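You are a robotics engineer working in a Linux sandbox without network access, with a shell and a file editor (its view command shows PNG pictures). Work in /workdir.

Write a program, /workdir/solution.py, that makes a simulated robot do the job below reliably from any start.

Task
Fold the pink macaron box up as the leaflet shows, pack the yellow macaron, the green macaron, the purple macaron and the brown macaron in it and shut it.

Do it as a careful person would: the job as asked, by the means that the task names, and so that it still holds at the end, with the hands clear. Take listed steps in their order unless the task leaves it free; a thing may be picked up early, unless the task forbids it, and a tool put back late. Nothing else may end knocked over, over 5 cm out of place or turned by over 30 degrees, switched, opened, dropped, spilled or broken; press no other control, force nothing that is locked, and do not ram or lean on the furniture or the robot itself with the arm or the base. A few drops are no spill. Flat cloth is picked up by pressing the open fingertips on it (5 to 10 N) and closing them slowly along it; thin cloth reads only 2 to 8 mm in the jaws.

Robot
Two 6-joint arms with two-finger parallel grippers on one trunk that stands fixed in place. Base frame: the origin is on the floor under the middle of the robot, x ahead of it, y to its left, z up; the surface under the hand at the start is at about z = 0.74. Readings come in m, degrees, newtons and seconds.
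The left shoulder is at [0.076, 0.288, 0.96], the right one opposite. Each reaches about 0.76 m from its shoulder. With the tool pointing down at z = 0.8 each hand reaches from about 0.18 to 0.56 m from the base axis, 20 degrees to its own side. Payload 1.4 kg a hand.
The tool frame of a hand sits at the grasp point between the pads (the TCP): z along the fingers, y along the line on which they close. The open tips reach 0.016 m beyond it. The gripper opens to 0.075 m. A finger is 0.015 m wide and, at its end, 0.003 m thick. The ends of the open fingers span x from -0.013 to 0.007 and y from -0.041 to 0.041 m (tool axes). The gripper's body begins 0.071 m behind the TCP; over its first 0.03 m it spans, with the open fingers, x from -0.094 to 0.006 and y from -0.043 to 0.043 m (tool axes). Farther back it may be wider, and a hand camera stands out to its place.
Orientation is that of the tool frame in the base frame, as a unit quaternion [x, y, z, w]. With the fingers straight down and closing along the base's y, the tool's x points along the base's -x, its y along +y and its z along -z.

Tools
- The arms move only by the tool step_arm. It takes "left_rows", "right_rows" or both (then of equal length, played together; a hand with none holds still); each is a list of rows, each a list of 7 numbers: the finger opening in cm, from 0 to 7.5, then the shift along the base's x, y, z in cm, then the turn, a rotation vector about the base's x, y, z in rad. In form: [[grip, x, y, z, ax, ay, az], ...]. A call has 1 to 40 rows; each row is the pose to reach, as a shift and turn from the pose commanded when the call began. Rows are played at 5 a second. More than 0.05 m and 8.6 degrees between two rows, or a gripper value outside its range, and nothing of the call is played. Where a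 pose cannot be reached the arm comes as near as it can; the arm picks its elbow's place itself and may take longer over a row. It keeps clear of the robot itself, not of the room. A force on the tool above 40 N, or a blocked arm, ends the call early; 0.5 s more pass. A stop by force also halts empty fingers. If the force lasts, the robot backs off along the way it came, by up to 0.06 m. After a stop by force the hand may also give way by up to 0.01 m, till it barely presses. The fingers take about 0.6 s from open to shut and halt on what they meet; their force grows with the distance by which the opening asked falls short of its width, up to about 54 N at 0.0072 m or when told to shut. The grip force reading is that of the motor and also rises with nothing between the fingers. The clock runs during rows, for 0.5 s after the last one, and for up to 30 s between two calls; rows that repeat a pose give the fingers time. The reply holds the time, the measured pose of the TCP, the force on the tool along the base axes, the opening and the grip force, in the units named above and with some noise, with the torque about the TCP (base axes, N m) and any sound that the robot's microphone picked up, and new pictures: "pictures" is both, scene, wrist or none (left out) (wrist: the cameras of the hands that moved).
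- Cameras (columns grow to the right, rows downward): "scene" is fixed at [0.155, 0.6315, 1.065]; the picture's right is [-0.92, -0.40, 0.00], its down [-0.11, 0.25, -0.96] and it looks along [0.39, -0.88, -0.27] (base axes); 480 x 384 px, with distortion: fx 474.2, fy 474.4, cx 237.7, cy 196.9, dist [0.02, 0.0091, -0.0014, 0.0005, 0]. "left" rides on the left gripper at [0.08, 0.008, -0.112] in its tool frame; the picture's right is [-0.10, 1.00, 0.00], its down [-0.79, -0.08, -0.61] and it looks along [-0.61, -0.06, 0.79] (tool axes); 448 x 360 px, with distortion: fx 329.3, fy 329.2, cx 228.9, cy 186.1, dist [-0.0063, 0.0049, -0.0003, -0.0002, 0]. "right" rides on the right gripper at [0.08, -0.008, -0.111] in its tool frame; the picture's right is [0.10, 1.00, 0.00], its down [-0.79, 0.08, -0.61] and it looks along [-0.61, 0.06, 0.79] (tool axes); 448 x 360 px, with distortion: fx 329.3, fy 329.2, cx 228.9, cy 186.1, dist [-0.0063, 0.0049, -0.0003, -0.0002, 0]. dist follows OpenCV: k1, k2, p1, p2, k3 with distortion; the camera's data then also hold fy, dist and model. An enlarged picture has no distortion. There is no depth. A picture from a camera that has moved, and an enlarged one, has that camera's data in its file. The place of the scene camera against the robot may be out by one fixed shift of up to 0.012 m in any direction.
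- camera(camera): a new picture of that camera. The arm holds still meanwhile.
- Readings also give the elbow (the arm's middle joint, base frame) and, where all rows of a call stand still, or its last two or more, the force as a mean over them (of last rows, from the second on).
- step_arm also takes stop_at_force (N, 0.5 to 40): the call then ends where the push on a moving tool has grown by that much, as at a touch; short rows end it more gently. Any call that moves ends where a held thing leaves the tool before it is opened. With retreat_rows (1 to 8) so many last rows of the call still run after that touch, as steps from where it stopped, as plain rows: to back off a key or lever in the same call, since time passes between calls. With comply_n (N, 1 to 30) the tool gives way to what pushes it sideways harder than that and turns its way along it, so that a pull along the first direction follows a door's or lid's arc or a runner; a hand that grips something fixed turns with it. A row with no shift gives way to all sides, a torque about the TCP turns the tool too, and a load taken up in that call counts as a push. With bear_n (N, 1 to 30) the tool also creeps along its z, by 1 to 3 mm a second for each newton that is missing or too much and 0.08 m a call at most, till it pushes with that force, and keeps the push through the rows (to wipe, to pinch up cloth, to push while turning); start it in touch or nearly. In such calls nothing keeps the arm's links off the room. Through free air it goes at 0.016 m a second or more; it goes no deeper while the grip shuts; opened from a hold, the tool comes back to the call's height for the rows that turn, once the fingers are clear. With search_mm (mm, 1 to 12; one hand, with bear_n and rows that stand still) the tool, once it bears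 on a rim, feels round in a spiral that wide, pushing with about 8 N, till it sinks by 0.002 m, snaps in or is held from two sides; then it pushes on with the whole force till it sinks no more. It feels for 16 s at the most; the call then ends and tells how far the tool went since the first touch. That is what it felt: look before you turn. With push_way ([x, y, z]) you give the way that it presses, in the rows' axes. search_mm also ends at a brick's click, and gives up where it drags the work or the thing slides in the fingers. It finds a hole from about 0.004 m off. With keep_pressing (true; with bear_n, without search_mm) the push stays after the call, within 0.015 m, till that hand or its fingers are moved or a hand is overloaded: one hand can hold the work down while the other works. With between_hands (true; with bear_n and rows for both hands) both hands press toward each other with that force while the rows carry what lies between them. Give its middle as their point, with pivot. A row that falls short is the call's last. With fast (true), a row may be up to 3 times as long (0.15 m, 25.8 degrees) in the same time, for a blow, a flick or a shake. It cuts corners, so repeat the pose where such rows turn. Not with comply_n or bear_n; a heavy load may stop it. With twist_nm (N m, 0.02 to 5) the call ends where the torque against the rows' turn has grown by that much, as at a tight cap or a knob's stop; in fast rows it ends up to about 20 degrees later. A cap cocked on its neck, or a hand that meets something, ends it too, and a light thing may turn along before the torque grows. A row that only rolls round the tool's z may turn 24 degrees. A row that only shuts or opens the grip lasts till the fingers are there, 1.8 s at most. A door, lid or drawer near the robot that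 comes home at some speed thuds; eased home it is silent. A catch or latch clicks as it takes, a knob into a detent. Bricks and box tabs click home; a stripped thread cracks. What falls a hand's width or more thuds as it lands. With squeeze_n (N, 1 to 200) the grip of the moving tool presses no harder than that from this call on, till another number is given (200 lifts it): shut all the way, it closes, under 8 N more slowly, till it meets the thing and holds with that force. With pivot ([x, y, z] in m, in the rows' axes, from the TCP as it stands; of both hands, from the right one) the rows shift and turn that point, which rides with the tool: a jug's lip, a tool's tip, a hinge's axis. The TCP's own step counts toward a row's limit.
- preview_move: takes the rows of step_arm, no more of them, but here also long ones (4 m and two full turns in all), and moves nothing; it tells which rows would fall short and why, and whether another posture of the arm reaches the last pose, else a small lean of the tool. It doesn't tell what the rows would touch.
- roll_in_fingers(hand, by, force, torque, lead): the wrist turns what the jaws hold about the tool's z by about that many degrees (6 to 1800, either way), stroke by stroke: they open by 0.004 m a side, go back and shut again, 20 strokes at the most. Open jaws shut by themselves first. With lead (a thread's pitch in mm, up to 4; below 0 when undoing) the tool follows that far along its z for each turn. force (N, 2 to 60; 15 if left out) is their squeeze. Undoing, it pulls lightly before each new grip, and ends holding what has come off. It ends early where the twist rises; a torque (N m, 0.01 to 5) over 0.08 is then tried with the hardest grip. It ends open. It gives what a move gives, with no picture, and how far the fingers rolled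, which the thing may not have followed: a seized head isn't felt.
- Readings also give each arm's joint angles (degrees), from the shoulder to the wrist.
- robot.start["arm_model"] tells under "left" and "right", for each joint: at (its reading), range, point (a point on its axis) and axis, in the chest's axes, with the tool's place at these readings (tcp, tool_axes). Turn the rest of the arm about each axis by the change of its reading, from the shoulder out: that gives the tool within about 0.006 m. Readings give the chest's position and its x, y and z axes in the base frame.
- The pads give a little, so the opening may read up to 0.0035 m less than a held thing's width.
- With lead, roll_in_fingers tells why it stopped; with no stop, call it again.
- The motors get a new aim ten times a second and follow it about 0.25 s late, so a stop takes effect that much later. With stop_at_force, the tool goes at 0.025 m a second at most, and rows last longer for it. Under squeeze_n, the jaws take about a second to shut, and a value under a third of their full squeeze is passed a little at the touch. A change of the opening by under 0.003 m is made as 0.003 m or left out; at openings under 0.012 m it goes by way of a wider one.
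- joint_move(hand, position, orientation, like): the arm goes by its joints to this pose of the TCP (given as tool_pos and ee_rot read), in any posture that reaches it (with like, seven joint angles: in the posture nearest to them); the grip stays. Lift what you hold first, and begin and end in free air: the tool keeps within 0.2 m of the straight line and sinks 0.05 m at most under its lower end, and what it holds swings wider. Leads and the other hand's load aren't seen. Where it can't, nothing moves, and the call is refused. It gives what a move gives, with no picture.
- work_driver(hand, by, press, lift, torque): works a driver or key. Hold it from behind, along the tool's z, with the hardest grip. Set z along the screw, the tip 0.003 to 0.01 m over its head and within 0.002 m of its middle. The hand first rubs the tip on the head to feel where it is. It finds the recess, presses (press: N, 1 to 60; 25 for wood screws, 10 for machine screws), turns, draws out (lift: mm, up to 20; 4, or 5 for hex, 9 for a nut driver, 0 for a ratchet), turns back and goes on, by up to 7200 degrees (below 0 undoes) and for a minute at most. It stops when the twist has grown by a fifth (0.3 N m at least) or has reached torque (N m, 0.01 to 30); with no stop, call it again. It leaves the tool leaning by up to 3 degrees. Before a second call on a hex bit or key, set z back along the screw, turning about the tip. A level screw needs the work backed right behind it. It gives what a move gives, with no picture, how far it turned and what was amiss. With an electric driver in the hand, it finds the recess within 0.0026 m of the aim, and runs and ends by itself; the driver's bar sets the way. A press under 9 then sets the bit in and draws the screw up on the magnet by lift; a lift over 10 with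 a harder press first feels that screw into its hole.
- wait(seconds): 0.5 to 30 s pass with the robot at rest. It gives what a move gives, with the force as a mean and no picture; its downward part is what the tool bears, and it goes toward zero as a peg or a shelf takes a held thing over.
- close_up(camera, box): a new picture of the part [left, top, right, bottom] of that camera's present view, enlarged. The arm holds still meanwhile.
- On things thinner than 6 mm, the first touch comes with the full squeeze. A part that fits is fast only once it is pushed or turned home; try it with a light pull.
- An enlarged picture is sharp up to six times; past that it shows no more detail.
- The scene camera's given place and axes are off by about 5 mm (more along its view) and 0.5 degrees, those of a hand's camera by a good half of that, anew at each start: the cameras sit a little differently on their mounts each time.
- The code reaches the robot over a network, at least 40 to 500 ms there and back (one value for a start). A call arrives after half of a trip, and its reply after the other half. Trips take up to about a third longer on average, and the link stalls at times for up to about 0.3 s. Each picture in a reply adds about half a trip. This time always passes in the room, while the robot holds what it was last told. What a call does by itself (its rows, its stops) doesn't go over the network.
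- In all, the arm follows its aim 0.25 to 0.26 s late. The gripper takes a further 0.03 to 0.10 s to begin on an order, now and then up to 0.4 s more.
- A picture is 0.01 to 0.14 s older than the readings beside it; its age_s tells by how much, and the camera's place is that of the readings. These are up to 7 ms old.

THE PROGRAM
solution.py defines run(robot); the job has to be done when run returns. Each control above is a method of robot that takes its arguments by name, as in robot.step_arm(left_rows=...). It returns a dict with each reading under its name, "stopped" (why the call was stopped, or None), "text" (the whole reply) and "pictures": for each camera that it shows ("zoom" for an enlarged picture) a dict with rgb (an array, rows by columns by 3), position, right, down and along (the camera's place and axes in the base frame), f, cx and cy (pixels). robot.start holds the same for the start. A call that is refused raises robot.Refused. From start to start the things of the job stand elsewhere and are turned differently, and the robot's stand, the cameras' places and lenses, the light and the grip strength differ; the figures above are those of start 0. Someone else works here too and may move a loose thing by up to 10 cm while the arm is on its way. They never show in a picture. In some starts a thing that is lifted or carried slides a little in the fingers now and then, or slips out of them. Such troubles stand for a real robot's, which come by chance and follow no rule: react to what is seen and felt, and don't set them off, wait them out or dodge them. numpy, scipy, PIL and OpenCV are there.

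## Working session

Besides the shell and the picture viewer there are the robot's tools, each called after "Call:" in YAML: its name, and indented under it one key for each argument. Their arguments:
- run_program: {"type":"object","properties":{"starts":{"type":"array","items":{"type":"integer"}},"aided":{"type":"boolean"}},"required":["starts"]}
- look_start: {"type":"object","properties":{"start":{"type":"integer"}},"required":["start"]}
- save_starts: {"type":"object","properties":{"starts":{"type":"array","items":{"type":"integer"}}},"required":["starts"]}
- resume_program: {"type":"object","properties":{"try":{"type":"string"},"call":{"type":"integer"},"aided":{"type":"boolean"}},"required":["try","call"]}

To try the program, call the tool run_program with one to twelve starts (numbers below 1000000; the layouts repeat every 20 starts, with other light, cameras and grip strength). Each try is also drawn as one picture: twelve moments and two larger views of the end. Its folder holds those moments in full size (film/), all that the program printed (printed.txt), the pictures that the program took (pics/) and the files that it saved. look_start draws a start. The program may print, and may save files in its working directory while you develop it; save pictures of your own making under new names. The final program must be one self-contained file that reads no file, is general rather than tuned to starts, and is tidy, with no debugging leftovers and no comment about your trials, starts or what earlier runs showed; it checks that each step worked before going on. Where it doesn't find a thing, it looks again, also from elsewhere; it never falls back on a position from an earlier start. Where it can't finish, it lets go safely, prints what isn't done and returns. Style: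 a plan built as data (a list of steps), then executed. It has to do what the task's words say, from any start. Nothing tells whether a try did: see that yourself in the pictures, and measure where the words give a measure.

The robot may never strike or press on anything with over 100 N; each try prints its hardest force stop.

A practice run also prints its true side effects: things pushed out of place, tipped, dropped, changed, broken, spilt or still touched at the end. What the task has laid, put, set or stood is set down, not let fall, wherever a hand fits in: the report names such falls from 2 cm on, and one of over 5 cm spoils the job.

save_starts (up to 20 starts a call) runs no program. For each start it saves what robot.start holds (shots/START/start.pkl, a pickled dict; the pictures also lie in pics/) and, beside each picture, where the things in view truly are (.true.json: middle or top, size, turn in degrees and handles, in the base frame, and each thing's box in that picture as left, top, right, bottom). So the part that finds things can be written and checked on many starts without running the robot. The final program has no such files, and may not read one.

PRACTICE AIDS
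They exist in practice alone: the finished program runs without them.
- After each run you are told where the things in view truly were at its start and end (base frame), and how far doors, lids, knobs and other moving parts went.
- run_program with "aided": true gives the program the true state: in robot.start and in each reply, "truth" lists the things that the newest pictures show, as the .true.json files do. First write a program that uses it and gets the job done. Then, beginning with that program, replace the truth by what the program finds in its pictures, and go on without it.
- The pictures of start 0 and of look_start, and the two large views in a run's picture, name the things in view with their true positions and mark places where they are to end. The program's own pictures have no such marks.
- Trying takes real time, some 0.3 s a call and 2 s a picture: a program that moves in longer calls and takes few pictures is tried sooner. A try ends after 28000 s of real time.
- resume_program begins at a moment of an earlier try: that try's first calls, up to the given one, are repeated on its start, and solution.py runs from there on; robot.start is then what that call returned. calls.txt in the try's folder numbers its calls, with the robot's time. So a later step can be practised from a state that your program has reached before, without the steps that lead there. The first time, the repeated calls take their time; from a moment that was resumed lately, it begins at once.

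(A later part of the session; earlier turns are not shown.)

```bash
cd /workdir; ls; wc -l src/*; cat src/a_core.py
```

```text
dev
pics
runs
shots
solution.py
src
start0
t
  356 src/a_core.py
  313 src/b_vision.py
   86 src/c_calibration.py
  218 src/d_job.py
  219 src/e_tray.py
  199 src/f_lid.py
   92 src/g_pack.py
   61 src/y_plan.py
 1544 total
"""Folds the pink macaron box, packs the four macarons and shuts it.

Lengths are in mm and angles in degrees; joint angles alone are in radians.
The world frame is the robot's base frame, raised to the table's top.
The box frame (u, v, z) lies under the middle of the box's floor: u points away
from the robot, v toward the front wall. A frame is a pair (origin, axes).
"""
import re
from collections import namedtuple
from itertools import product

import cv2
import numpy as np
from scipy.ndimage import map_coordinates
from scipy.optimize import least_squares
from scipy.spatial.transform import Rotation

X, Y, Z = np.eye(3)
ORIGIN = np.zeros(3)
WORLD = (ORIGIN, np.eye(3))
DOWN = np.diag([-1., 1., -1.])
TABLE = 740.


class Trouble(Exception):
    """A step did not go as it should."""


# ---------------------------------------------------------------- geometry

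def vec(*values):
    return np.array(values, float)


def cos_sin(angle):
    return np.cos(np.radians(angle)), np.sin(np.radians(angle))


def unit(vector, least=1e-9):
    return vector / max(np.linalg.norm(vector), least)


def cross(a, b):
    return a[..., [1, 2, 0]] * b[..., [2, 0, 1]] - a[..., [2, 0, 1]] * b[..., [1, 2, 0]]


def exp_turn(radians):
    return cv2.Rodrigues(np.asarray(radians, float))[0]


def log_turn(axes):
    if np.trace(axes) < 2.9999:
        return cv2.Rodrigues(axes)[0].ravel()
    return (axes - axes.T)[[2, 0, 1], [1, 2, 0]] / 2


def turn(degrees):
    """The rotation by a rotation vector in degrees."""
    return exp_turn(np.radians(degrees))


def squared(axes):
    """The rotation nearest to a rounded matrix."""
    left, _, right = np.linalg.svd(np.array(axes, float))
    return left @ right


def compose(*frames):
    origin, axes = WORLD
    for shift, rotation in frames:
        origin, axes = origin + axes @ shift, axes @ rotation
    return origin, axes


def inverse(frame):
    return -frame[1].T @ frame[0], frame[1].T


def about(point, rotation):
    return point - rotation @ point, rotation


def placed(x, y, yaw=0):
    return vec(x, y, 0), turn(yaw * Z)


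def lean(yaw, to_u=0, to_v=0):
    """Tool axes: fingers down, turned by yaw, the wrist leaning toward +u and +v."""
    return turn([-to_v, to_u, 0]) @ turn(yaw * Z) @ DOWN


# ---------------------------------------------------------------- the arms

JOINTS = [0, 1, 3, 4, 5, 6]
LINK_MASSES = vec(0, 1.47, .98, .47, .4, .65)
USUAL_TORQUES = vec(0, 8, 4.7, 0, 0, 0)
SERVO_GIVE = 1 / vec(350, 350, 300, 25, 22, 12)
SERVO_LAG = np.radians([.08, .28, .16, .46, .43, .55])
JOINT_FRICTION = vec(.49, 0, .84, .2, .165, .115)
TORQUE_NOISE = vec(.4, .6, .6, .15, .13, .1)
FINGERTIP = vec(0, 0, 16)

# An arm's errors: joint offsets, sag per N m, shift and tilt of its base, shift and tilt of its camera.
OFFSET, SAG, BASE_SHIFT, BASE_TILT, CAMERA_SHIFT, CAMERA_TILT = (
    slice(0, 6), slice(6, 12), slice(12, 15), slice(15, 18), slice(18, 21), slice(21, 24))
USUAL_ERRORS = np.r_[np.zeros(6), 0, .05, 0, .55, 1.35, 0, np.zeros(12)]
ERROR_SPREAD = np.r_[1.5, 1.5, 1.5, 4, 4, 4, 1e-3, .05, .05, .25, .4, 1e-3,
                     10, 10, 6, .8, .8, .5, 2.5, 2.5, 2.5, .35, .35, .35]


class Chain:
    """An arm's kinematics as its motors read them."""

    def __init__(self, model, chest):
        self.rest = np.radians(np.array(model['at'])[JOINTS])
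        self.limits = np.radians(np.array(model['range'])[JOINTS] + (1, -1)).T
        self.points = (np.array(model['point'])[JOINTS] + chest) * 1000
        self.axes = np.array(model['axis'])[JOINTS]
        self.axes /= np.linalg.norm(self.axes, axis=1)[:, None]
        self.tool = (np.array(model['tcp']) + chest) * 1000, squared(np.array(model['tool_axes']).T)

    def forward(self, q):
        """The tool's place and axes, and a point and the direction of each joint's axis."""
        shift, rotation = WORLD
        points, axes = [], []
        for point, axis, angle in zip(self.points, self.axes, q - self.rest):
            points.append(rotation @ point + shift)
            axes.append(rotation @ axis)
            step = exp_turn(axis * angle)
            shift, rotation = shift + rotation @ (point - step @ point), rotation @ step
        return rotation @ self.tool[0] + shift, rotation @ self.tool[1], np.array(points), np.array(axes)

    def solve(self, place, rotation, q, limits=(-np.inf, np.inf)):
        """The joint angles for a pose; where a joint is at its limit, the place counts more than the turn."""
        for _ in range(40):
            now, turned, points, axes = self.forward(q)
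            miss = np.r_[place - now, 40 * log_turn(rotation @ turned.T)]
            jacobian = np.vstack([cross(axes, now - points).T, 40 * axes.T])
            for _ in range(2):
                step = np.linalg.solve(jacobian.T @ jacobian + .1 * np.eye(6), jacobian.T @ miss)
                jacobian = jacobian * ~np.where(step > 0, q >= limits[1], q <= limits[0])
            q = np.clip(q + step * min(1, .4 / max(abs(step).max(), 1e-9)), *limits)
            if abs(step).max() < 1e-3:
                break
        return q

    def gravity(self, q):
        """The torques of the arm's own weight about its joints."""
        _, rotation, p, axes = self.forward(q)
        centres = np.array([p[0], *(p[1:4] + p[2:5]) / 2, p[5], p[5] + 30 * rotation[:, 2]])
        masses = np.cumsum(LINK_MASSES[::-1])[::-1]
        levers = np.cumsum((LINK_MASSES[:, None] * centres)[::-1], 0)[::-1] - masses[:, None] * p
        return (cross(levers, -9.81e-3 * Z) * axes).sum(1)


class Arm:
    """One arm: its errors, its readings and its last command.

    Poses are those of the point `tip` of the tool, in the frame `frame`.
    """

    def __init__(self, name, start):
        self.name = name
        self.side = 1 if name == 'left' else -1
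        self.chain = Chain(start['arm_model'][name], np.array(start['chest position']))
        self.errors = USUAL_ERRORS.copy()
        self.frame, self.tip = WORLD, FINGERTIP
        self.read(start)
        self.mount = compose(inverse(self.chain.forward(self.q)[:2]), camera_frame(start['pictures'][name]))
        self.white = np.ones(3)
        self.grip = self.width
        self.settle(self.q)

    def read(self, reply):
        def reading(key):
            return np.array(reply[f'{self.name}_{key}'], float)
        self.q = self.chain.solve(reading('tool_pos') * 1000, Rotation.from_quat(reading('ee_rot')).as_matrix(),
                                  np.radians(reading('joint angles')[JOINTS]))
        self.force = reading('mean force' if f'{self.name}_mean force' in reply else 'force')
        self.moment = reading('moment')
        self.width = float(reading('grip_width')) * 1000

    def settle(self, q):
        """Notes that the arm is now commanded to stay at q."""
        self.aim = self.sent = q
        self.way, self.push = np.zeros(6), ORIGIN

    def bend(self, errors, torques):
        return np.radians(errors[OFFSET] + errors[SAG] * (torques - USUAL_TORQUES))

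    def base(self, errors):
        """The frame of the readings, in the world."""
        return compose((errors[BASE_SHIFT] - TABLE * Z, np.eye(3)),
                       about(self.chain.points[0], turn(errors[BASE_TILT])))

    def tool(self, q, errors=None, torques=None):
        """Where the tool truly is in the world."""
        errors = self.errors if errors is None else errors
        torques = self.chain.gravity(q) if torques is None else torques
        return compose(self.base(errors), self.chain.forward(q + self.bend(errors, torques))[:2])

    def lens(self, errors):
        """Where the camera truly is in the tool's frame."""
        return compose(self.mount, (errors[CAMERA_SHIFT], turn(errors[CAMERA_TILT])))

    def pose(self, q):
        place, axes = compose(inverse(self.frame), self.tool(q))
        return place + axes @ self.tip, axes

    def at(self):
        return self.pose(self.q)[0]

    def aimed(self):
        return self.pose(self.aim)[0]

    def solve(self, place, axes, q):
        """The readings at which the tip truly has this pose."""
        goal = compose(inverse(self.base(self.errors)), self.frame, (place - axes @ self.tip, axes))
        bend = self.bend(self.errors, self.chain.gravity(q))
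        true = self.chain.solve(*goal, q + bend, self.chain.limits + bend)
        return true - self.bend(self.errors, self.chain.gravity(true - bend))

    def levers(self, q):
        """Joint torques per newton at the tip."""
        place, rotation, points, axes = self.chain.forward(q)
        return cross(axes, place + rotation @ self.tip - points) @ self.base(self.errors)[1].T @ self.frame[1] / 1000

    def give(self, q, push):
        """How far the joints yield when the tip pushes with this force."""
        return (SERVO_GIVE + abs(np.radians(self.errors[SAG]))) * (self.levers(q) @ push)

    def torques(self):
        place, _, points, axes = self.chain.forward(self.q)
        return -(cross(axes, place - points) @ self.force / 1000 + axes @ self.moment)

    def felt(self):
        """The force with which the tip pushes, and where the tip then is."""
        levers = self.levers(self.q)
        push = np.linalg.lstsq(levers / TORQUE_NOISE[:, None],
                               (self.torques() - JOINT_FRICTION * self.way) / TORQUE_NOISE, rcond=None)[0]
        return push, self.pose(self.q - abs(np.radians(self.errors[SAG])) * (levers @ push))[0]

    def route(self, stops, step, angle):
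        """Joint commands along stops (place, axes, opening, push); what a stop leaves out stays, but for the push."""
        rows = []
        q, way, grip, push = self.aim, self.way, self.grip, self.push
        place, axes = self.pose(q)
        for stop in stops:
            to_place, to_axes, to_grip, to_push = (
                old if new is None else np.array(new, float)
                for old, new in zip((place, axes, grip, ORIGIN), (*stop, None, None, None)))
            swing = log_turn(to_axes @ axes.T)
            count = max(1, int(np.ceil(max(np.linalg.norm(to_place - place) / step,
                                           np.degrees(np.linalg.norm(swing)) / angle,
                                           np.linalg.norm(to_push - push) / 4) - .01)))
            for k in np.arange(1, count + 1) / count:
                last, q = q, self.solve(place + (to_place - place) * k, exp_turn(swing * k) @ axes, q)
                way = np.clip(way + (q - last) / np.radians(.04), -1, 1)
                force = push + (to_push - push) * k
                rows.append(dict(aim=q, way=way, push=force, grip=float(grip + (to_grip - grip) * k),
                                 sent=np.clip(q + SERVO_LAG * way + self.give(q, force), *self.chain.limits)))
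            place, axes, grip, push = to_place, to_axes, to_grip, to_push
        return rows

    def row_count(self, first, second):
        """Into how many rows the way between two commands has to be cut."""
        (a, a_axes), (b, b_axes) = self.chain.forward(first)[:2], self.chain.forward(second)[:2]
        swing = np.degrees(np.linalg.norm(log_turn(b_axes @ a_axes.T)))
        return int(np.ceil(max(np.linalg.norm(b - a) / 46, swing / 8.2, 1)))

    def encode(self, rows):
        """Rows as step_arm takes them."""
        place, axes = self.chain.forward(self.sent)[:2]
        poses = [self.chain.forward(row['sent'])[:2] for row in rows]
        return [[float(np.clip(row['grip'], 0, 75)) / 10, *((p - place) / 10).tolist(), *log_turn(r @ axes.T).tolist()]
                for row, (p, r) in zip(rows, poses)]


class Hands:
    """Moves the two arms and takes their pictures."""

    def __init__(self, robot):
        self.robot = robot
        self.left, self.right = self.arms = Arm('left', robot.start), Arm('right', robot.start)
        self.heard = ''

    def other(self, arm):
        return self.right if arm is self.left else self.left

    def call(self, control, **arguments):
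        reply = getattr(self.robot, control)(**arguments)
        if 'left_tool_pos' in reply:
            for arm in self.arms:
                arm.read(reply)
        self.heard += ''.join(re.findall(r'heard:.*', reply['text']))
        return reply

    def move(self, arm, *stops, **options):
        self.move_both({arm: stops}, **options)

    def move_both(self, stops, step=25, angle=7, hold=1, **options):
        """Leads each arm along its stops, with at most `step` and `angle` to a row."""
        routes = {arm: arm.route(its_stops, step, angle) for arm, its_stops in stops.items()}
        length = max(map(len, routes.values())) + hold
        rows = {arm: [] for arm in routes}
        for i in range(length):
            ends = {arm: (rows[arm][-1]['sent'] if i else arm.sent, route[min(i, len(route) - 1)])
                    for arm, route in routes.items()}
            count = max(arm.row_count(first, row['sent']) for arm, (first, row) in ends.items())
            for arm, (first, row) in ends.items():
                rows[arm] += blend(first, row, count)
        self.play(rows, options)

    def play(self, rows, options):
        restarts = 0
        while any(rows.values()):
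            reply = self.call('step_arm', **{f'{arm.name}_rows': arm.encode(rows[arm][:40]) for arm in rows}, **options)
            if reply['stopped']:
                for arm in self.arms:
                    arm.settle(arm.q)
                restarts += 1
                if 'left the tool' not in reply['text'] or restarts > 3:
                    raise Trouble(f"the move was stopped: {reply['stopped']}")
                done = int(re.search(r'stopped in row (\d+)', reply['text']).group(1)) - 1
                rows = {arm: blend(arm.q, rows[arm][done], 4) + rows[arm][done + 1:] for arm in rows}
                continue
            for arm in rows:
                vars(arm).update(rows[arm][:40][-1])
            if 'short' in reply['text']:
                for arm in rows:
                    arm.settle(arm.q)
                raise Trouble('a pose was out of reach')
            rows = {arm: rows[arm][40:] for arm in rows}

    def swing(self, arm, place, axes):
        """Moves an arm by its joints through free air; this also makes its command exactly known."""
        q = arm.solve(np.array(place, float), axes, arm.q)
        place, axes = arm.chain.forward(q)[:2]
        self.call('joint_move', hand=arm.name, position=(place / 1000).tolist(),
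                  orientation=Rotation.from_matrix(axes).as_quat().tolist(),
                  like=np.insert(np.degrees(q), 2, 0).tolist())
        arm.settle(q)

    def picture(self, arm):
        return dict(self.call('camera', camera=arm.name)['pictures'][arm.name], q=arm.q)

    def look(self, arm):
        return View(arm, self.picture(arm))


def blend(first, row, count):
    return [dict(row, sent=first + (row['sent'] - first) * k / count) for k in range(1, count + 1)]


def camera_frame(picture):
    return np.array(picture['position']) * 1000, squared(np.c_[picture['right'], picture['down'], picture['along']])
```

```bash
cd /workdir; cat src/d_job.py
```

```text
# ---------------------------------------------------------------- what the robot knows

# Poses for the left hand (x, y, z, yaw, lean to x, lean to y); the right hand's are their mirror images.
HOME, AWAY = (300, 240, 180, 0, 0, 0), (310, 330, 220, 0, -10, 10)
SURVEY = [(280, 160, 160, 0, 0, 30), (290, 180, 100, 0, 10, 50), (300, 40, 140, 30, 20, 55), (265, 140, 90, -30, 0, 10),
          (310, 100, 90, -60, 20, 10), (330, 120, 70, -60, 0, 50), (275, 100, 70, -90, 10, 50),
          (340, 170, 140, -90, 20, 30), (380, 180, 80, -120, -20, 20), (340, 170, 150, -120, 0, -20)]
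ALONG, ACROSS, ASIDE = (0, 120, 130, -90, 0, 10), (-20, 115, 125, 0, 5, 12), (0, 210, 150, 0, 0, 12)
PINNING = dict(left=(-8, 24, 0, -24, -8, 41), right=(-18, 20, 0, 0, -4, 29))
# For each kind of work: the least x of the box that keeps the hands off the robot, and its least distance from the plate.
ROOM = dict(far=(304, 135), near=(340, 77), ears=(322, 116), front=(308, 85))
SIDES = {'far': 1, 'near': -1}
MACARONS = list(MACARON_COLOURS)


def mirrored(arm, pose):
    u, v, z, yaw, to_u, to_v = pose
    return vec(u, arm.side * v, z), lean(arm.side * yaw, to_u, arm.side * to_v)


class Job:
    """The hands, the box as last seen, the macarons' places and the hand that pins the card."""

    def __init__(self, robot):
        self.hands = Hands(robot)
        self.left, self.right = self.arms = self.hands.arms
        self.move, self.move_both = self.hands.move, self.hands.move_both
        self.box, self.macarons, self.packed, self.plate = {}, {}, {}, None
        self.holder, self.carrying = None, False

    def use(self, frame):
        for arm in self.arms:
            arm.frame = frame

    def believe(self, **changes):
        """Notes a change of the box, and takes its place on the table as the hands' frame."""
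        self.box.update(changes)
        self.use(placed(self.box['x'], self.box['y'], self.box['yaw']))

    def angle(self, *creases):
        return sum(self.box.get(name, 0) for name in creases)

    def rise(self, arm, height=95):
        """Takes the push off a hand and lifts it straight up."""
        arm.tip = FINGERTIP
        place = arm.aimed()
        self.move(arm, (place,), (place + 3 * Z,), (vec(*place[:2], max(place[2] + 3, height)),), step=15)

    def park(self, arm, pose=ALONG):
        """Brings the open hand to a pose; the right hand goes over the lid where that stands up."""
        place, axes = mirrored(arm, pose)
        height = 215 if arm is self.right and 20 < self.angle('back') < 80 else 95
        self.rise(arm, height)
        self.move(arm, (vec(*place[:2], max(place[2], height)), axes, 75), (place,), step=40, angle=8)
        if self.holder is arm:
            self.holder = None

    def park_away(self, arm, pose=AWAY):
        """Parks a hand at a pose that is given in the world."""
        self.use(WORLD)
        self.park(arm, pose)
        self.believe()

    def observe(self, arms, *scans):
        """Looks at the box. Each scan lists choices for creases that may stand far from where they are believed to."""
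        views = [self.hands.look(arm) for arm in arms]
        for reach in (0, 20, 120):
            state = search(views, self.box, reach, reach / 3) if reach else self.box
            for _ in range(2):
                for choices in scans:
                    state = scan(views, state, choices)
                spreads = {**dict.fromkeys(state, 5), **dict(x=6, y=6, yaw=3, z=1, roll=.4, pitch=.4)}
                fit = Fit(views, state, spreads, (10, 6, 4, 3))
                state = {key: value for key, value in fit.state.items() if key not in ('z', 'roll', 'pitch')}
            if fit.count > 40 and fit.share > .6:
                self.believe(**state)
                return views
        raise Trouble('the box was not seen')

    def inspect(self, arm, pose, *scans):
        self.park(arm, pose)
        self.observe([arm], *scans)

    def steer(self, arm, place):
        """Leads the tip to a place in free air, and makes up for how far friction leaves it short."""
        self.move(arm, (place,), step=6, hold=2)
        for _ in range(2):
            miss = place - arm.at()
            if np.linalg.norm(miss) < 2:
                break
            self.move(arm, (arm.aimed() + np.clip(.7 * miss, -4, 4),), hold=2)

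    def touch(self, arm, place):
        """Lowers the tip from this place till it bears on something; gives that height."""
        self.move(arm, (place + 2 * Z,), step=6)
        self.move(arm, (place,), step=1)
        for _ in range(12):
            place = place - 1.2 * Z
            self.move(arm, (place,), step=1, hold=2)
            if arm.torques()[1] > 1.6:
                return arm.at()[2]
        raise Trouble('nothing was felt under the finger')

    def track(self, arm, stops):
        """Leads the tip through stops one by one, making up for how far the load has bent the arm."""
        extra = ORIGIN
        for place, *rest in stops:
            self.move(arm, (place + extra, *rest), step=3)
            push, reached = arm.felt()
            if np.linalg.norm(push) < 18:
                extra = np.clip(extra + .8 * (place - reached), -vec(30, 30, 10), vec(30, 30, 10))


# ---------------------------------------------------------------- getting ready

def survey(job):
    """Learns the arms' errors from views of the flat blank, and finds the blank and the macarons."""
    job.use(WORLD)
    for arm in job.arms:
        job.hands.swing(arm, *mirrored(arm, HOME))
    views, sightings = [], []
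    for arm in job.arms:
        pictures = []
        for pose in SURVEY:
            job.move(arm, (*mirrored(arm, pose), 75), step=45, angle=8, hold=2)
            pictures.append(job.hands.picture(arm))
        job.move(arm, mirrored(arm, HOME), step=45, angle=8)
        arm.white = white_of(pictures[:5])
        views += [View(arm, picture) for picture in pictures]
        agreeing, state = calibrate(views[-len(SURVEY):])
        if len(agreeing) < len(SURVEY) - 2:
            raise Trouble('the views of the blank do not agree')
        sightings += agreeing
    state, _ = adjust(sightings, state)
    if max(abs(arm.errors[BASE_SHIFT]).max() for arm in job.arms) > 22:
        raise Trouble('the two hands saw the blank in different places')
    drift = np.mean([view.camera_with(view.arm.errors)[0] - camera_frame(view.picture)[0] for view in views], 0) * (1, 1, 0)
    state.update(x=state['x'] - drift[0], y=state['y'] - drift[1])
    for arm in job.arms:
        arm.errors[BASE_SHIFT] -= drift
    for view in views:
        view.renew()
    job.macarons = row_of_macarons(views)
    if len(job.macarons) < 2:
        raise Trouble('the macarons were not seen')
    job.plate = min(place[0] for place in job.macarons.values()) - 35
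    job.believe(**state)


def row_of_macarons(views):
    """Each macaron's place, as most views have it; things of its colour far from the others do not count."""
    found = {colour: [entry for view in views for entry in find_macarons(view, colour)] for colour in MACARONS}
    every = [place for entries in found.values() for _, place in entries]
    places = {}
    for colour, entries in found.items():
        near = [(score, place) for score, place in entries
                if (abs(place - np.median(every, 0))[:2] < (110, 240)).all()]
        groups = [[(score, place) for score, place in near if np.linalg.norm(place - centre) < 12] for _, centre in near]
        if groups:
            best = max(groups, key=lambda group: sum(score for score, _ in group))
            places[colour] = np.median([place for _, place in best], 0)
    return places


def drag(job, x, y):
    """Slides the card to this place, square to the robot, under a finger of each hand."""
    spots = {job.left: (vec(0, 35, 3), lean(-90, 0, 15)), job.right: (vec(20, -195, 3), lean(90, 0, -15))}
    for arm in job.arms:
        job.park(arm)
    job.move_both({arm: [(spot + 90 * Z, axes, 0), (spot + 15 * Z,)] for arm, (spot, axes) in spots.items()})
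    for arm, (spot, _) in spots.items():
        spot[2] = job.touch(arm, spot + 2.5 * Z)
    job.move_both({arm: [(spot, None, None, -5 * Z)] for arm, (spot, _) in spots.items()})
    for arm, (spot, _) in spots.items():
        spot[:2] = arm.felt()[1][:2]
    first, last = vec(job.box['x'], job.box['y'], job.box['yaw']), vec(x, y, 0)
    job.use(WORLD)
    paths = {arm: [compose(placed(*first + (last - first) * k), spot) for k in np.linspace(0, 1, 20)] for arm, spot in spots.items()}
    pushes = {arm: 2.8 * unit(path[-1][0] - path[0][0], 10) - 5 * Z for arm, path in paths.items()}
    job.move_both({arm: [(*pose, None, pushes[arm]) for pose in path[1:]] for arm, path in paths.items()}, hold=3)
    for _ in range(4):
        misses = {arm: (path[-1][0] - arm.felt()[1]) * (1, 1, 0) for arm, path in paths.items()}
        if max(map(np.linalg.norm, misses.values())) < 3:
            break
        job.move_both({arm: [(arm.aimed() + miss + np.clip(-5 - arm.felt()[0][2], -2, 8) / 8 * Z, None, None, pushes[arm])]
                       for arm, miss in misses.items()}, step=4, hold=2)
    job.move_both({arm: [(vec(*arm.felt()[1][:2], spot[2]),)] for arm, (spot, _) in spots.items()})
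    job.believe(x=x, y=y, yaw=0)
    for arm in job.arms:
        job.park(arm)
    job.observe(job.arms)


def pin(job, holder):
    """Presses the box's floor on the table with one hand."""
    worker = job.hands.other(holder)
    job.park(worker)
    job.park(holder)
    spot, axes = mirrored(holder, PINNING[holder.name])
    job.move(holder, (spot + 90 * Z, axes, 0), (spot + 25 * Z,))
    job.holder = holder
    job.move(holder, (spot + job.touch(holder, spot + 5.5 * Z) * Z, None, None, -26 * Z))
    job.observe([worker])


def station(job, worker, work):
    """Brings the box to where there is room for this work, and pins it with the other hand."""
    low, gap = ROOM[work]
    high = min(job.plate - gap, 374)
    low = min(low, high - 9)
    for _ in range(4):
        if low <= job.box['x'] <= high and abs(job.box['y'] - 20) < 25 and abs(job.box['yaw']) < 7:
            break
        drag(job, max(min(355, high - 7), (low + high) / 2 - 8 * (high - low > 30)), 20)
    if job.holder is not job.hands.other(worker):
        pin(job, job.hands.other(worker))
```

```bash
cd /workdir; cat src/e_tray.py
```

```text
# ---------------------------------------------------------------- the sides and their ears

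class Crease:
    """A crease on the table, seen in the plane of the finger that folds it."""

    def __init__(self, u, v, outward):
        self.centre, self.outward = vec(u, v, 0), vec(*outward, 0)

    def point(self, out, up):
        return self.centre + out * self.outward + up * Z

    def push(self, inward, up):
        return up * Z - inward * self.outward

    def behind(self, angle, radius, force=0):
        """A stop on the outer face of the flap when it stands at this angle."""
        c, s = cos_sin(angle)
        return self.point(radius * c + 1.5 * s, 1.5 + radius * s - 1.5 * c), None, None, self.push(force * s, force * c)


def reach_table(job, arm, crease, width, axes):
    """Sets the tip down just outside a flap's edge, and takes the height felt there as the crease's."""
    job.move(arm, (crease.point(width + 7, 85), axes, 75), (crease.point(width + 7, 25),))
    crease.centre[2] = job.touch(arm, crease.point(width + 5, 3.5))


def pry(job, arm, crease, width, angle):
    """Lifts a flat flap by the friction of the pad on its edge, so far that a gap stays under it."""
    height = 2
    for out, force in ((5, 0), (2, 0), (-1, 0), (-1, 1.5), (-1, 3)):
        for _ in range(3):
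            job.move(arm, (crease.point(width + out, height), None, None, crease.push(force, 0)), step=1.5)
            miss = arm.at()[2] - crease.centre[2] - 2
            height -= .6 * miss
            if abs(miss) < .7:
                break
    job.move(arm, (crease.point(width - 1, height - 3), None, None, crease.push(3, 0)), step=1, hold=2)

    def arc(z, force=16):
        s = z / width
        c = np.sqrt(1 - s * s)
        return crease.point((width - 1) * c, z), None, None, crease.push(force * c, np.interp(z, [0, 14], [-3, 4]) - force * s)

    top, pinned = width * cos_sin(angle)[1], job.holder.aimed()
    job.move_both({arm: [arc(0)], job.holder: [(pinned, None, None, crease.push(-7.2, -29))]}, hold=2)
    job.move(arm, *map(arc, np.r_[np.arange(.4, 6, .4), np.arange(6, top, 1.2)]), step=3)
    job.move_both({arm: [arc(top, 0), (crease.point(width + 13, width / 2),), (crease.point(width + 9, 4),)],
                   job.holder: [(pinned, None, None, -29 * Z)]}, step=6)


def fold_side(job, side):
    """Gets under a side and folds it well past upright, since it springs back."""
    arm, s = job.right, SIDES[side]
    station(job, arm, side)
    crease = Crease(71.5 * s, 32 * arm.side, (s, 0))
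    arm.tip = vec(7, 37.5 * s * arm.side, 16)
    reach_table(job, arm, crease, 48, lean(-90 * arm.side, 7 * s, 30 * arm.side))
    if job.angle(side) < 7:
        pry(job, arm, crease, 48, 34)
    job.move(arm, (crease.point(52, 2.5),), step=6)
    job.move(arm, (crease.point(45.5, 2.5), None, None, crease.push(4.8, 0)), step=2)
    stops = []
    for angle, depth, force in ((15, 6, 7.2), (22, 7, 8), (30, 8, 8), (42, 10, 8), (58, 12, 6.4)):
        stops.append((crease.behind(angle, 48)[0] - depth * crease.push(-.12, 1), None, None,
                      crease.push(force, .3 * force * cos_sin(angle)[0])))
    job.move(arm, *stops, step=3)
    angles = (75, 95, 115, 132, 144, 153, 160, 162)
    job.track(arm, [crease.behind(angle, 38, np.interp(angle, [130, 150], [5, 8])) for angle in angles])
    job.move(arm, *(crease.behind(angle, 40) for angle in angles[:0:-1]), (crease.point(12, 80),), step=8)
    job.believe(**{side: 90})
    job.inspect(arm, ALONG, [{side: angle, f'{side} front ear': ears, f'{side} back ear': ears}
                             for angle in range(0, 101, 5) for ears in ((0, -10, -20, -30, -40) if angle > 70 else (0,))])


def fold_ear(job, side, end):
    """Sweeps an ear round with one pad, then pinches it flat against its side."""
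    arm, s, name = job.left if end == 'front' else job.right, SIDES[side], f'{side} {end} ear'
    t = arm.side
    station(job, arm, 'ears')

    def sweep(angle, z=None, force=2):
        cos, sin = cos_sin(angle)
        along, outside = vec(-s * sin, t * cos, 0), vec(s * cos, t * sin, 0)
        opening = np.interp(angle, [-30, 30], [60, 30])
        axes = turn(s * t * np.interp(angle, [-10, 30], [0, 38]) * Z) @ lean(-90 * t, 8 * s, 28 * t)
        pad = vec(71.5 * s, 73 * t, z or np.interp(angle, [40, 70], [12, 30])) + 50 * along + 2 * outside
        return pad - s * t * opening / 2 * axes[:, 1], axes, opening, -force * outside

    def jaws(inner, outer, v, z=33, force=0):
        return vec(s * (inner + outer) / 2, t * v, z), lean(-90 * t, 0, 28 * t), outer - inner, -t * force * Y

    job.rise(arm)
    job.move(arm, sweep(-55, 90, 0), sweep(-55, force=0))
    job.move(arm, *map(sweep, range(-45, 76, 15)), step=5)
    job.move(arm, sweep(45, 32, 0), sweep(30, 70, 0), jaws(62, 92, 125, 70), jaws(62, 92, 125), step=12)
    job.move(arm, jaws(48, 88, 112, force=1), jaws(35, 86, 95, force=2), jaws(33, 86, 78, force=2), step=5)
    job.move(arm, jaws(33, 83, 64, force=2), jaws(37, 77, 53, force=2), jaws(47, 72, 46, force=1), step=4)
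    job.move(arm, jaws(61, 72, 46), hold=3)
    job.move(arm, jaws(12, 72, 46), jaws(12, 72, 52, 75), step=8)
    job.believe(**{name: 85})
    job.inspect(arm, ALONG, grid({name: (-40, 110)}))


def square_side(job, side):
    """Pushes a side that leans out back to upright."""
    arm, s = job.left, SIDES[side]
    if job.angle(side) > 87:
        return
    station(job, arm, 'ears')
    job.rise(arm)
    arm.tip = vec(0, 30 * s, 16)
    job.move(arm, (vec(92 * s, 40, 100), lean(-90, 0, 28), 60), (vec(92 * s, 40, 36),), (vec(80 * s, 40, 36),),
             (vec(72 * s, 40, 36), None, None, -3 * s * X), step=10, hold=3)
    job.move(arm, (vec(80 * s, 40, 36),), (vec(92 * s, 40, 36),), step=6)
    job.believe(**{side: 89})
    job.inspect(arm, ALONG, grid({side: (75, 95)}))


# ---------------------------------------------------------------- the double front wall

FRONT = ('front', 'ridge', 'inner')
FRONT_CHOICES = grid(dict(front=(15, 65), ridge=(55, 65), inner=(10, 70)), 10) + [dict(front=90, ridge=r, inner=180 - r) for r in (76, 84, 92)]


def raise_front(job):
    """Gets under the end of the front strip and stands the strip up."""
    arm = job.left
    station(job, arm, 'front')
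    crease = Crease(0, 127, (0, 1))
    arm.tip = vec(7, 37.5, 16)
    reach_table(job, arm, crease, 49, lean(0, -10, 7))
    if job.angle(*FRONT) < 8:
        pry(job, arm, crease, 49, 52)

    def under(angle, radius, depth, force):
        c, s = cos_sin(angle)
        return crease.point(radius * c - 50.5, radius * s - depth), None, None, crease.push(force, .3 * force * c)

    job.move(arm, (crease.point(53, 2.5),), step=6)
    job.move(arm, (crease.point(46, 2.5), None, None, crease.push(3, 0)), step=2)
    job.move(arm, under(12, 98, 7, 4), under(25, 96, 10, 4), under(45, 94, 13, 4), under(65, 93, 14, 3.5),
             under(80, 93, 14, 3), under(90, 93, 14, 3), step=3)
    job.move(arm, under(75, 93, 14, 0), under(60, 93, 14, 0), (vec(0, 150, 90),), (vec(0, 150, 110),), step=10)
    job.believe(front=25, ridge=30, inner=0)
    job.inspect(arm, ACROSS, grid(dict(front=(0, 56), ridge=(0, 64)), 8))


def tips(inner, outer, push=(0, 0), u=0):
    """A stop with the left hand's fingertips at these places (v, z) on both sides of the front strip."""
    across = vec(*outer) - inner
    return (vec(u, *(across / 2 + inner)), lean(0, 0, -np.degrees(np.arctan2(across[1], across[0]))),
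            np.linalg.norm(across), vec(0, *push))


def lift_wall(job):
    """Brings the front strip between the fingers, and the outer one behind the wall."""
    station(job, job.left, 'front')
    job.rise(job.left, 105)
    job.move(job.left, tips((150, 125), (190, 85)))
    job.move(job.left, tips((125, 88), (160, 30)), tips((105, 80), (125, 14)), tips((85, 88), (112, 25), (-1, 2)), step=7)


def crease_ridge(job):
    """Takes the strip just above the wall's top and bends it there, which makes the wall's top fold first later on."""
    arm = job.left

    def bent(wall, strip, force=0, opening=0, reach=3):
        (c, s), (cos, sin) = cos_sin(wall), cos_sin(strip)
        return vec(-4, 76.5 + 48.1 * c + reach * cos, 1.5 + 48.1 * s + reach * sin), lean(0, 0, 90 - strip), opening, force * vec(0, s, -c)

    lift_wall(job)
    job.move(arm, tips((50, 72), (96, 36), (-3, 1)), tips((28, 44), (79, 42), (-4, 0), -4), step=7)
    job.move(arm, tips((60, 45), (78, 45), (-4, 0), -4), tips((66, 52), (78, 52), (-4, 2), -4), step=5)
    job.move(arm, bent(90, 90, -3, reach=2.5), hold=3)
    job.move(arm, *(bent(*stop) for stop in ((80, 92, 1), (70, 94, 2), (60, 96, 4), (45, 100, 5), (30, 104, 6),
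                                             (15, 108, 7), (2, 112, 9), (0, 118, 12))), step=5, hold=3)
    job.move(arm, bent(10, 100), bent(30, 100), bent(50, 115), bent(28, 95), bent(28, 95, 0, 25), bent(28, 95, 0, 25, 65), step=6)
    job.believe(front=26, ridge=55)
    job.inspect(arm, ACROSS, grid(dict(front=(0, 56), ridge=(8, 72)), 8))


def roll_front(job):
    """Rolls the inner wall over between the fingers, pinches the double wall and presses its tabs into their slots."""
    arm = job.left
    if job.angle(*FRONT) < 240:
        job.hands.heard = ''
        lift_wall(job)
        job.move(arm, tips((65, 88), (96, 36), (-3, 1)), step=7)
        job.move(arm, tips((50, 78), (80, 41), (-4, 0)), tips((45, 60), (80, 41), (-2.5, -2)), tips((44, 42), (80, 40), (-1, -4)),
                 tips((48, 28), (79, 28), (-1, -4)), tips((53, 16), (79, 16), (-1, -2)), step=4, angle=5)
    else:
        station(job, arm, 'front')
        job.rise(arm)
        job.move(arm, tips((50, 85), (90, 85)), tips((50, 18), (90, 18)), step=15)
    job.move(arm, (vec(0, 72, 17), None, 0, 4 * Z), hold=6, squeeze_n=200)
    job.move(arm, (vec(0, 73, 17), None, 0, -4 * Z), hold=3, squeeze_n=12)
    for squeeze, z in ((12, 16), (11, 15), (9, 14), (8, 13), (7, 12), (6, 10)):
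        job.move(arm, (vec(0, 73, z), None, 0, -12 * Z), step=1, hold=3, squeeze_n=squeeze)
        if 'click' in job.hands.heard:
            break
    job.move(arm, (vec(0, 73, z), None, 14, -3 * Z), (vec(0, 73, 17), None, 28), (vec(0, 73, 75),), step=8, squeeze_n=200)
    job.believe(front=90, ridge=82, inner=98)
    job.inspect(arm, ACROSS, FRONT_CHOICES)


def seat_front(job):
    """Presses the top of the double wall flat, which sinks the tabs fully."""
    arm = job.left
    job.park(job.right, ASIDE)
    job.inspect(arm, ALONG)
    arm.tip = vec(-2, 0, 16)
    job.move(arm, (vec(0, 68, 90), lean(-90, 0, -17), 0), (vec(0, 67, 58),))
    job.move(arm, *((vec(0, 67, z), None, None, force * vec(0, -.22, -1)) for z, force in ((54, 3), (54, 12), (53, 20), (52, 25))),
             step=1, hold=2)
    job.move(arm, (vec(0, 69, 52),), (vec(0, 69, 75),), step=8)
    job.believe(front=90, ridge=92, inner=88)
    job.inspect(arm, ACROSS, FRONT_CHOICES)
```

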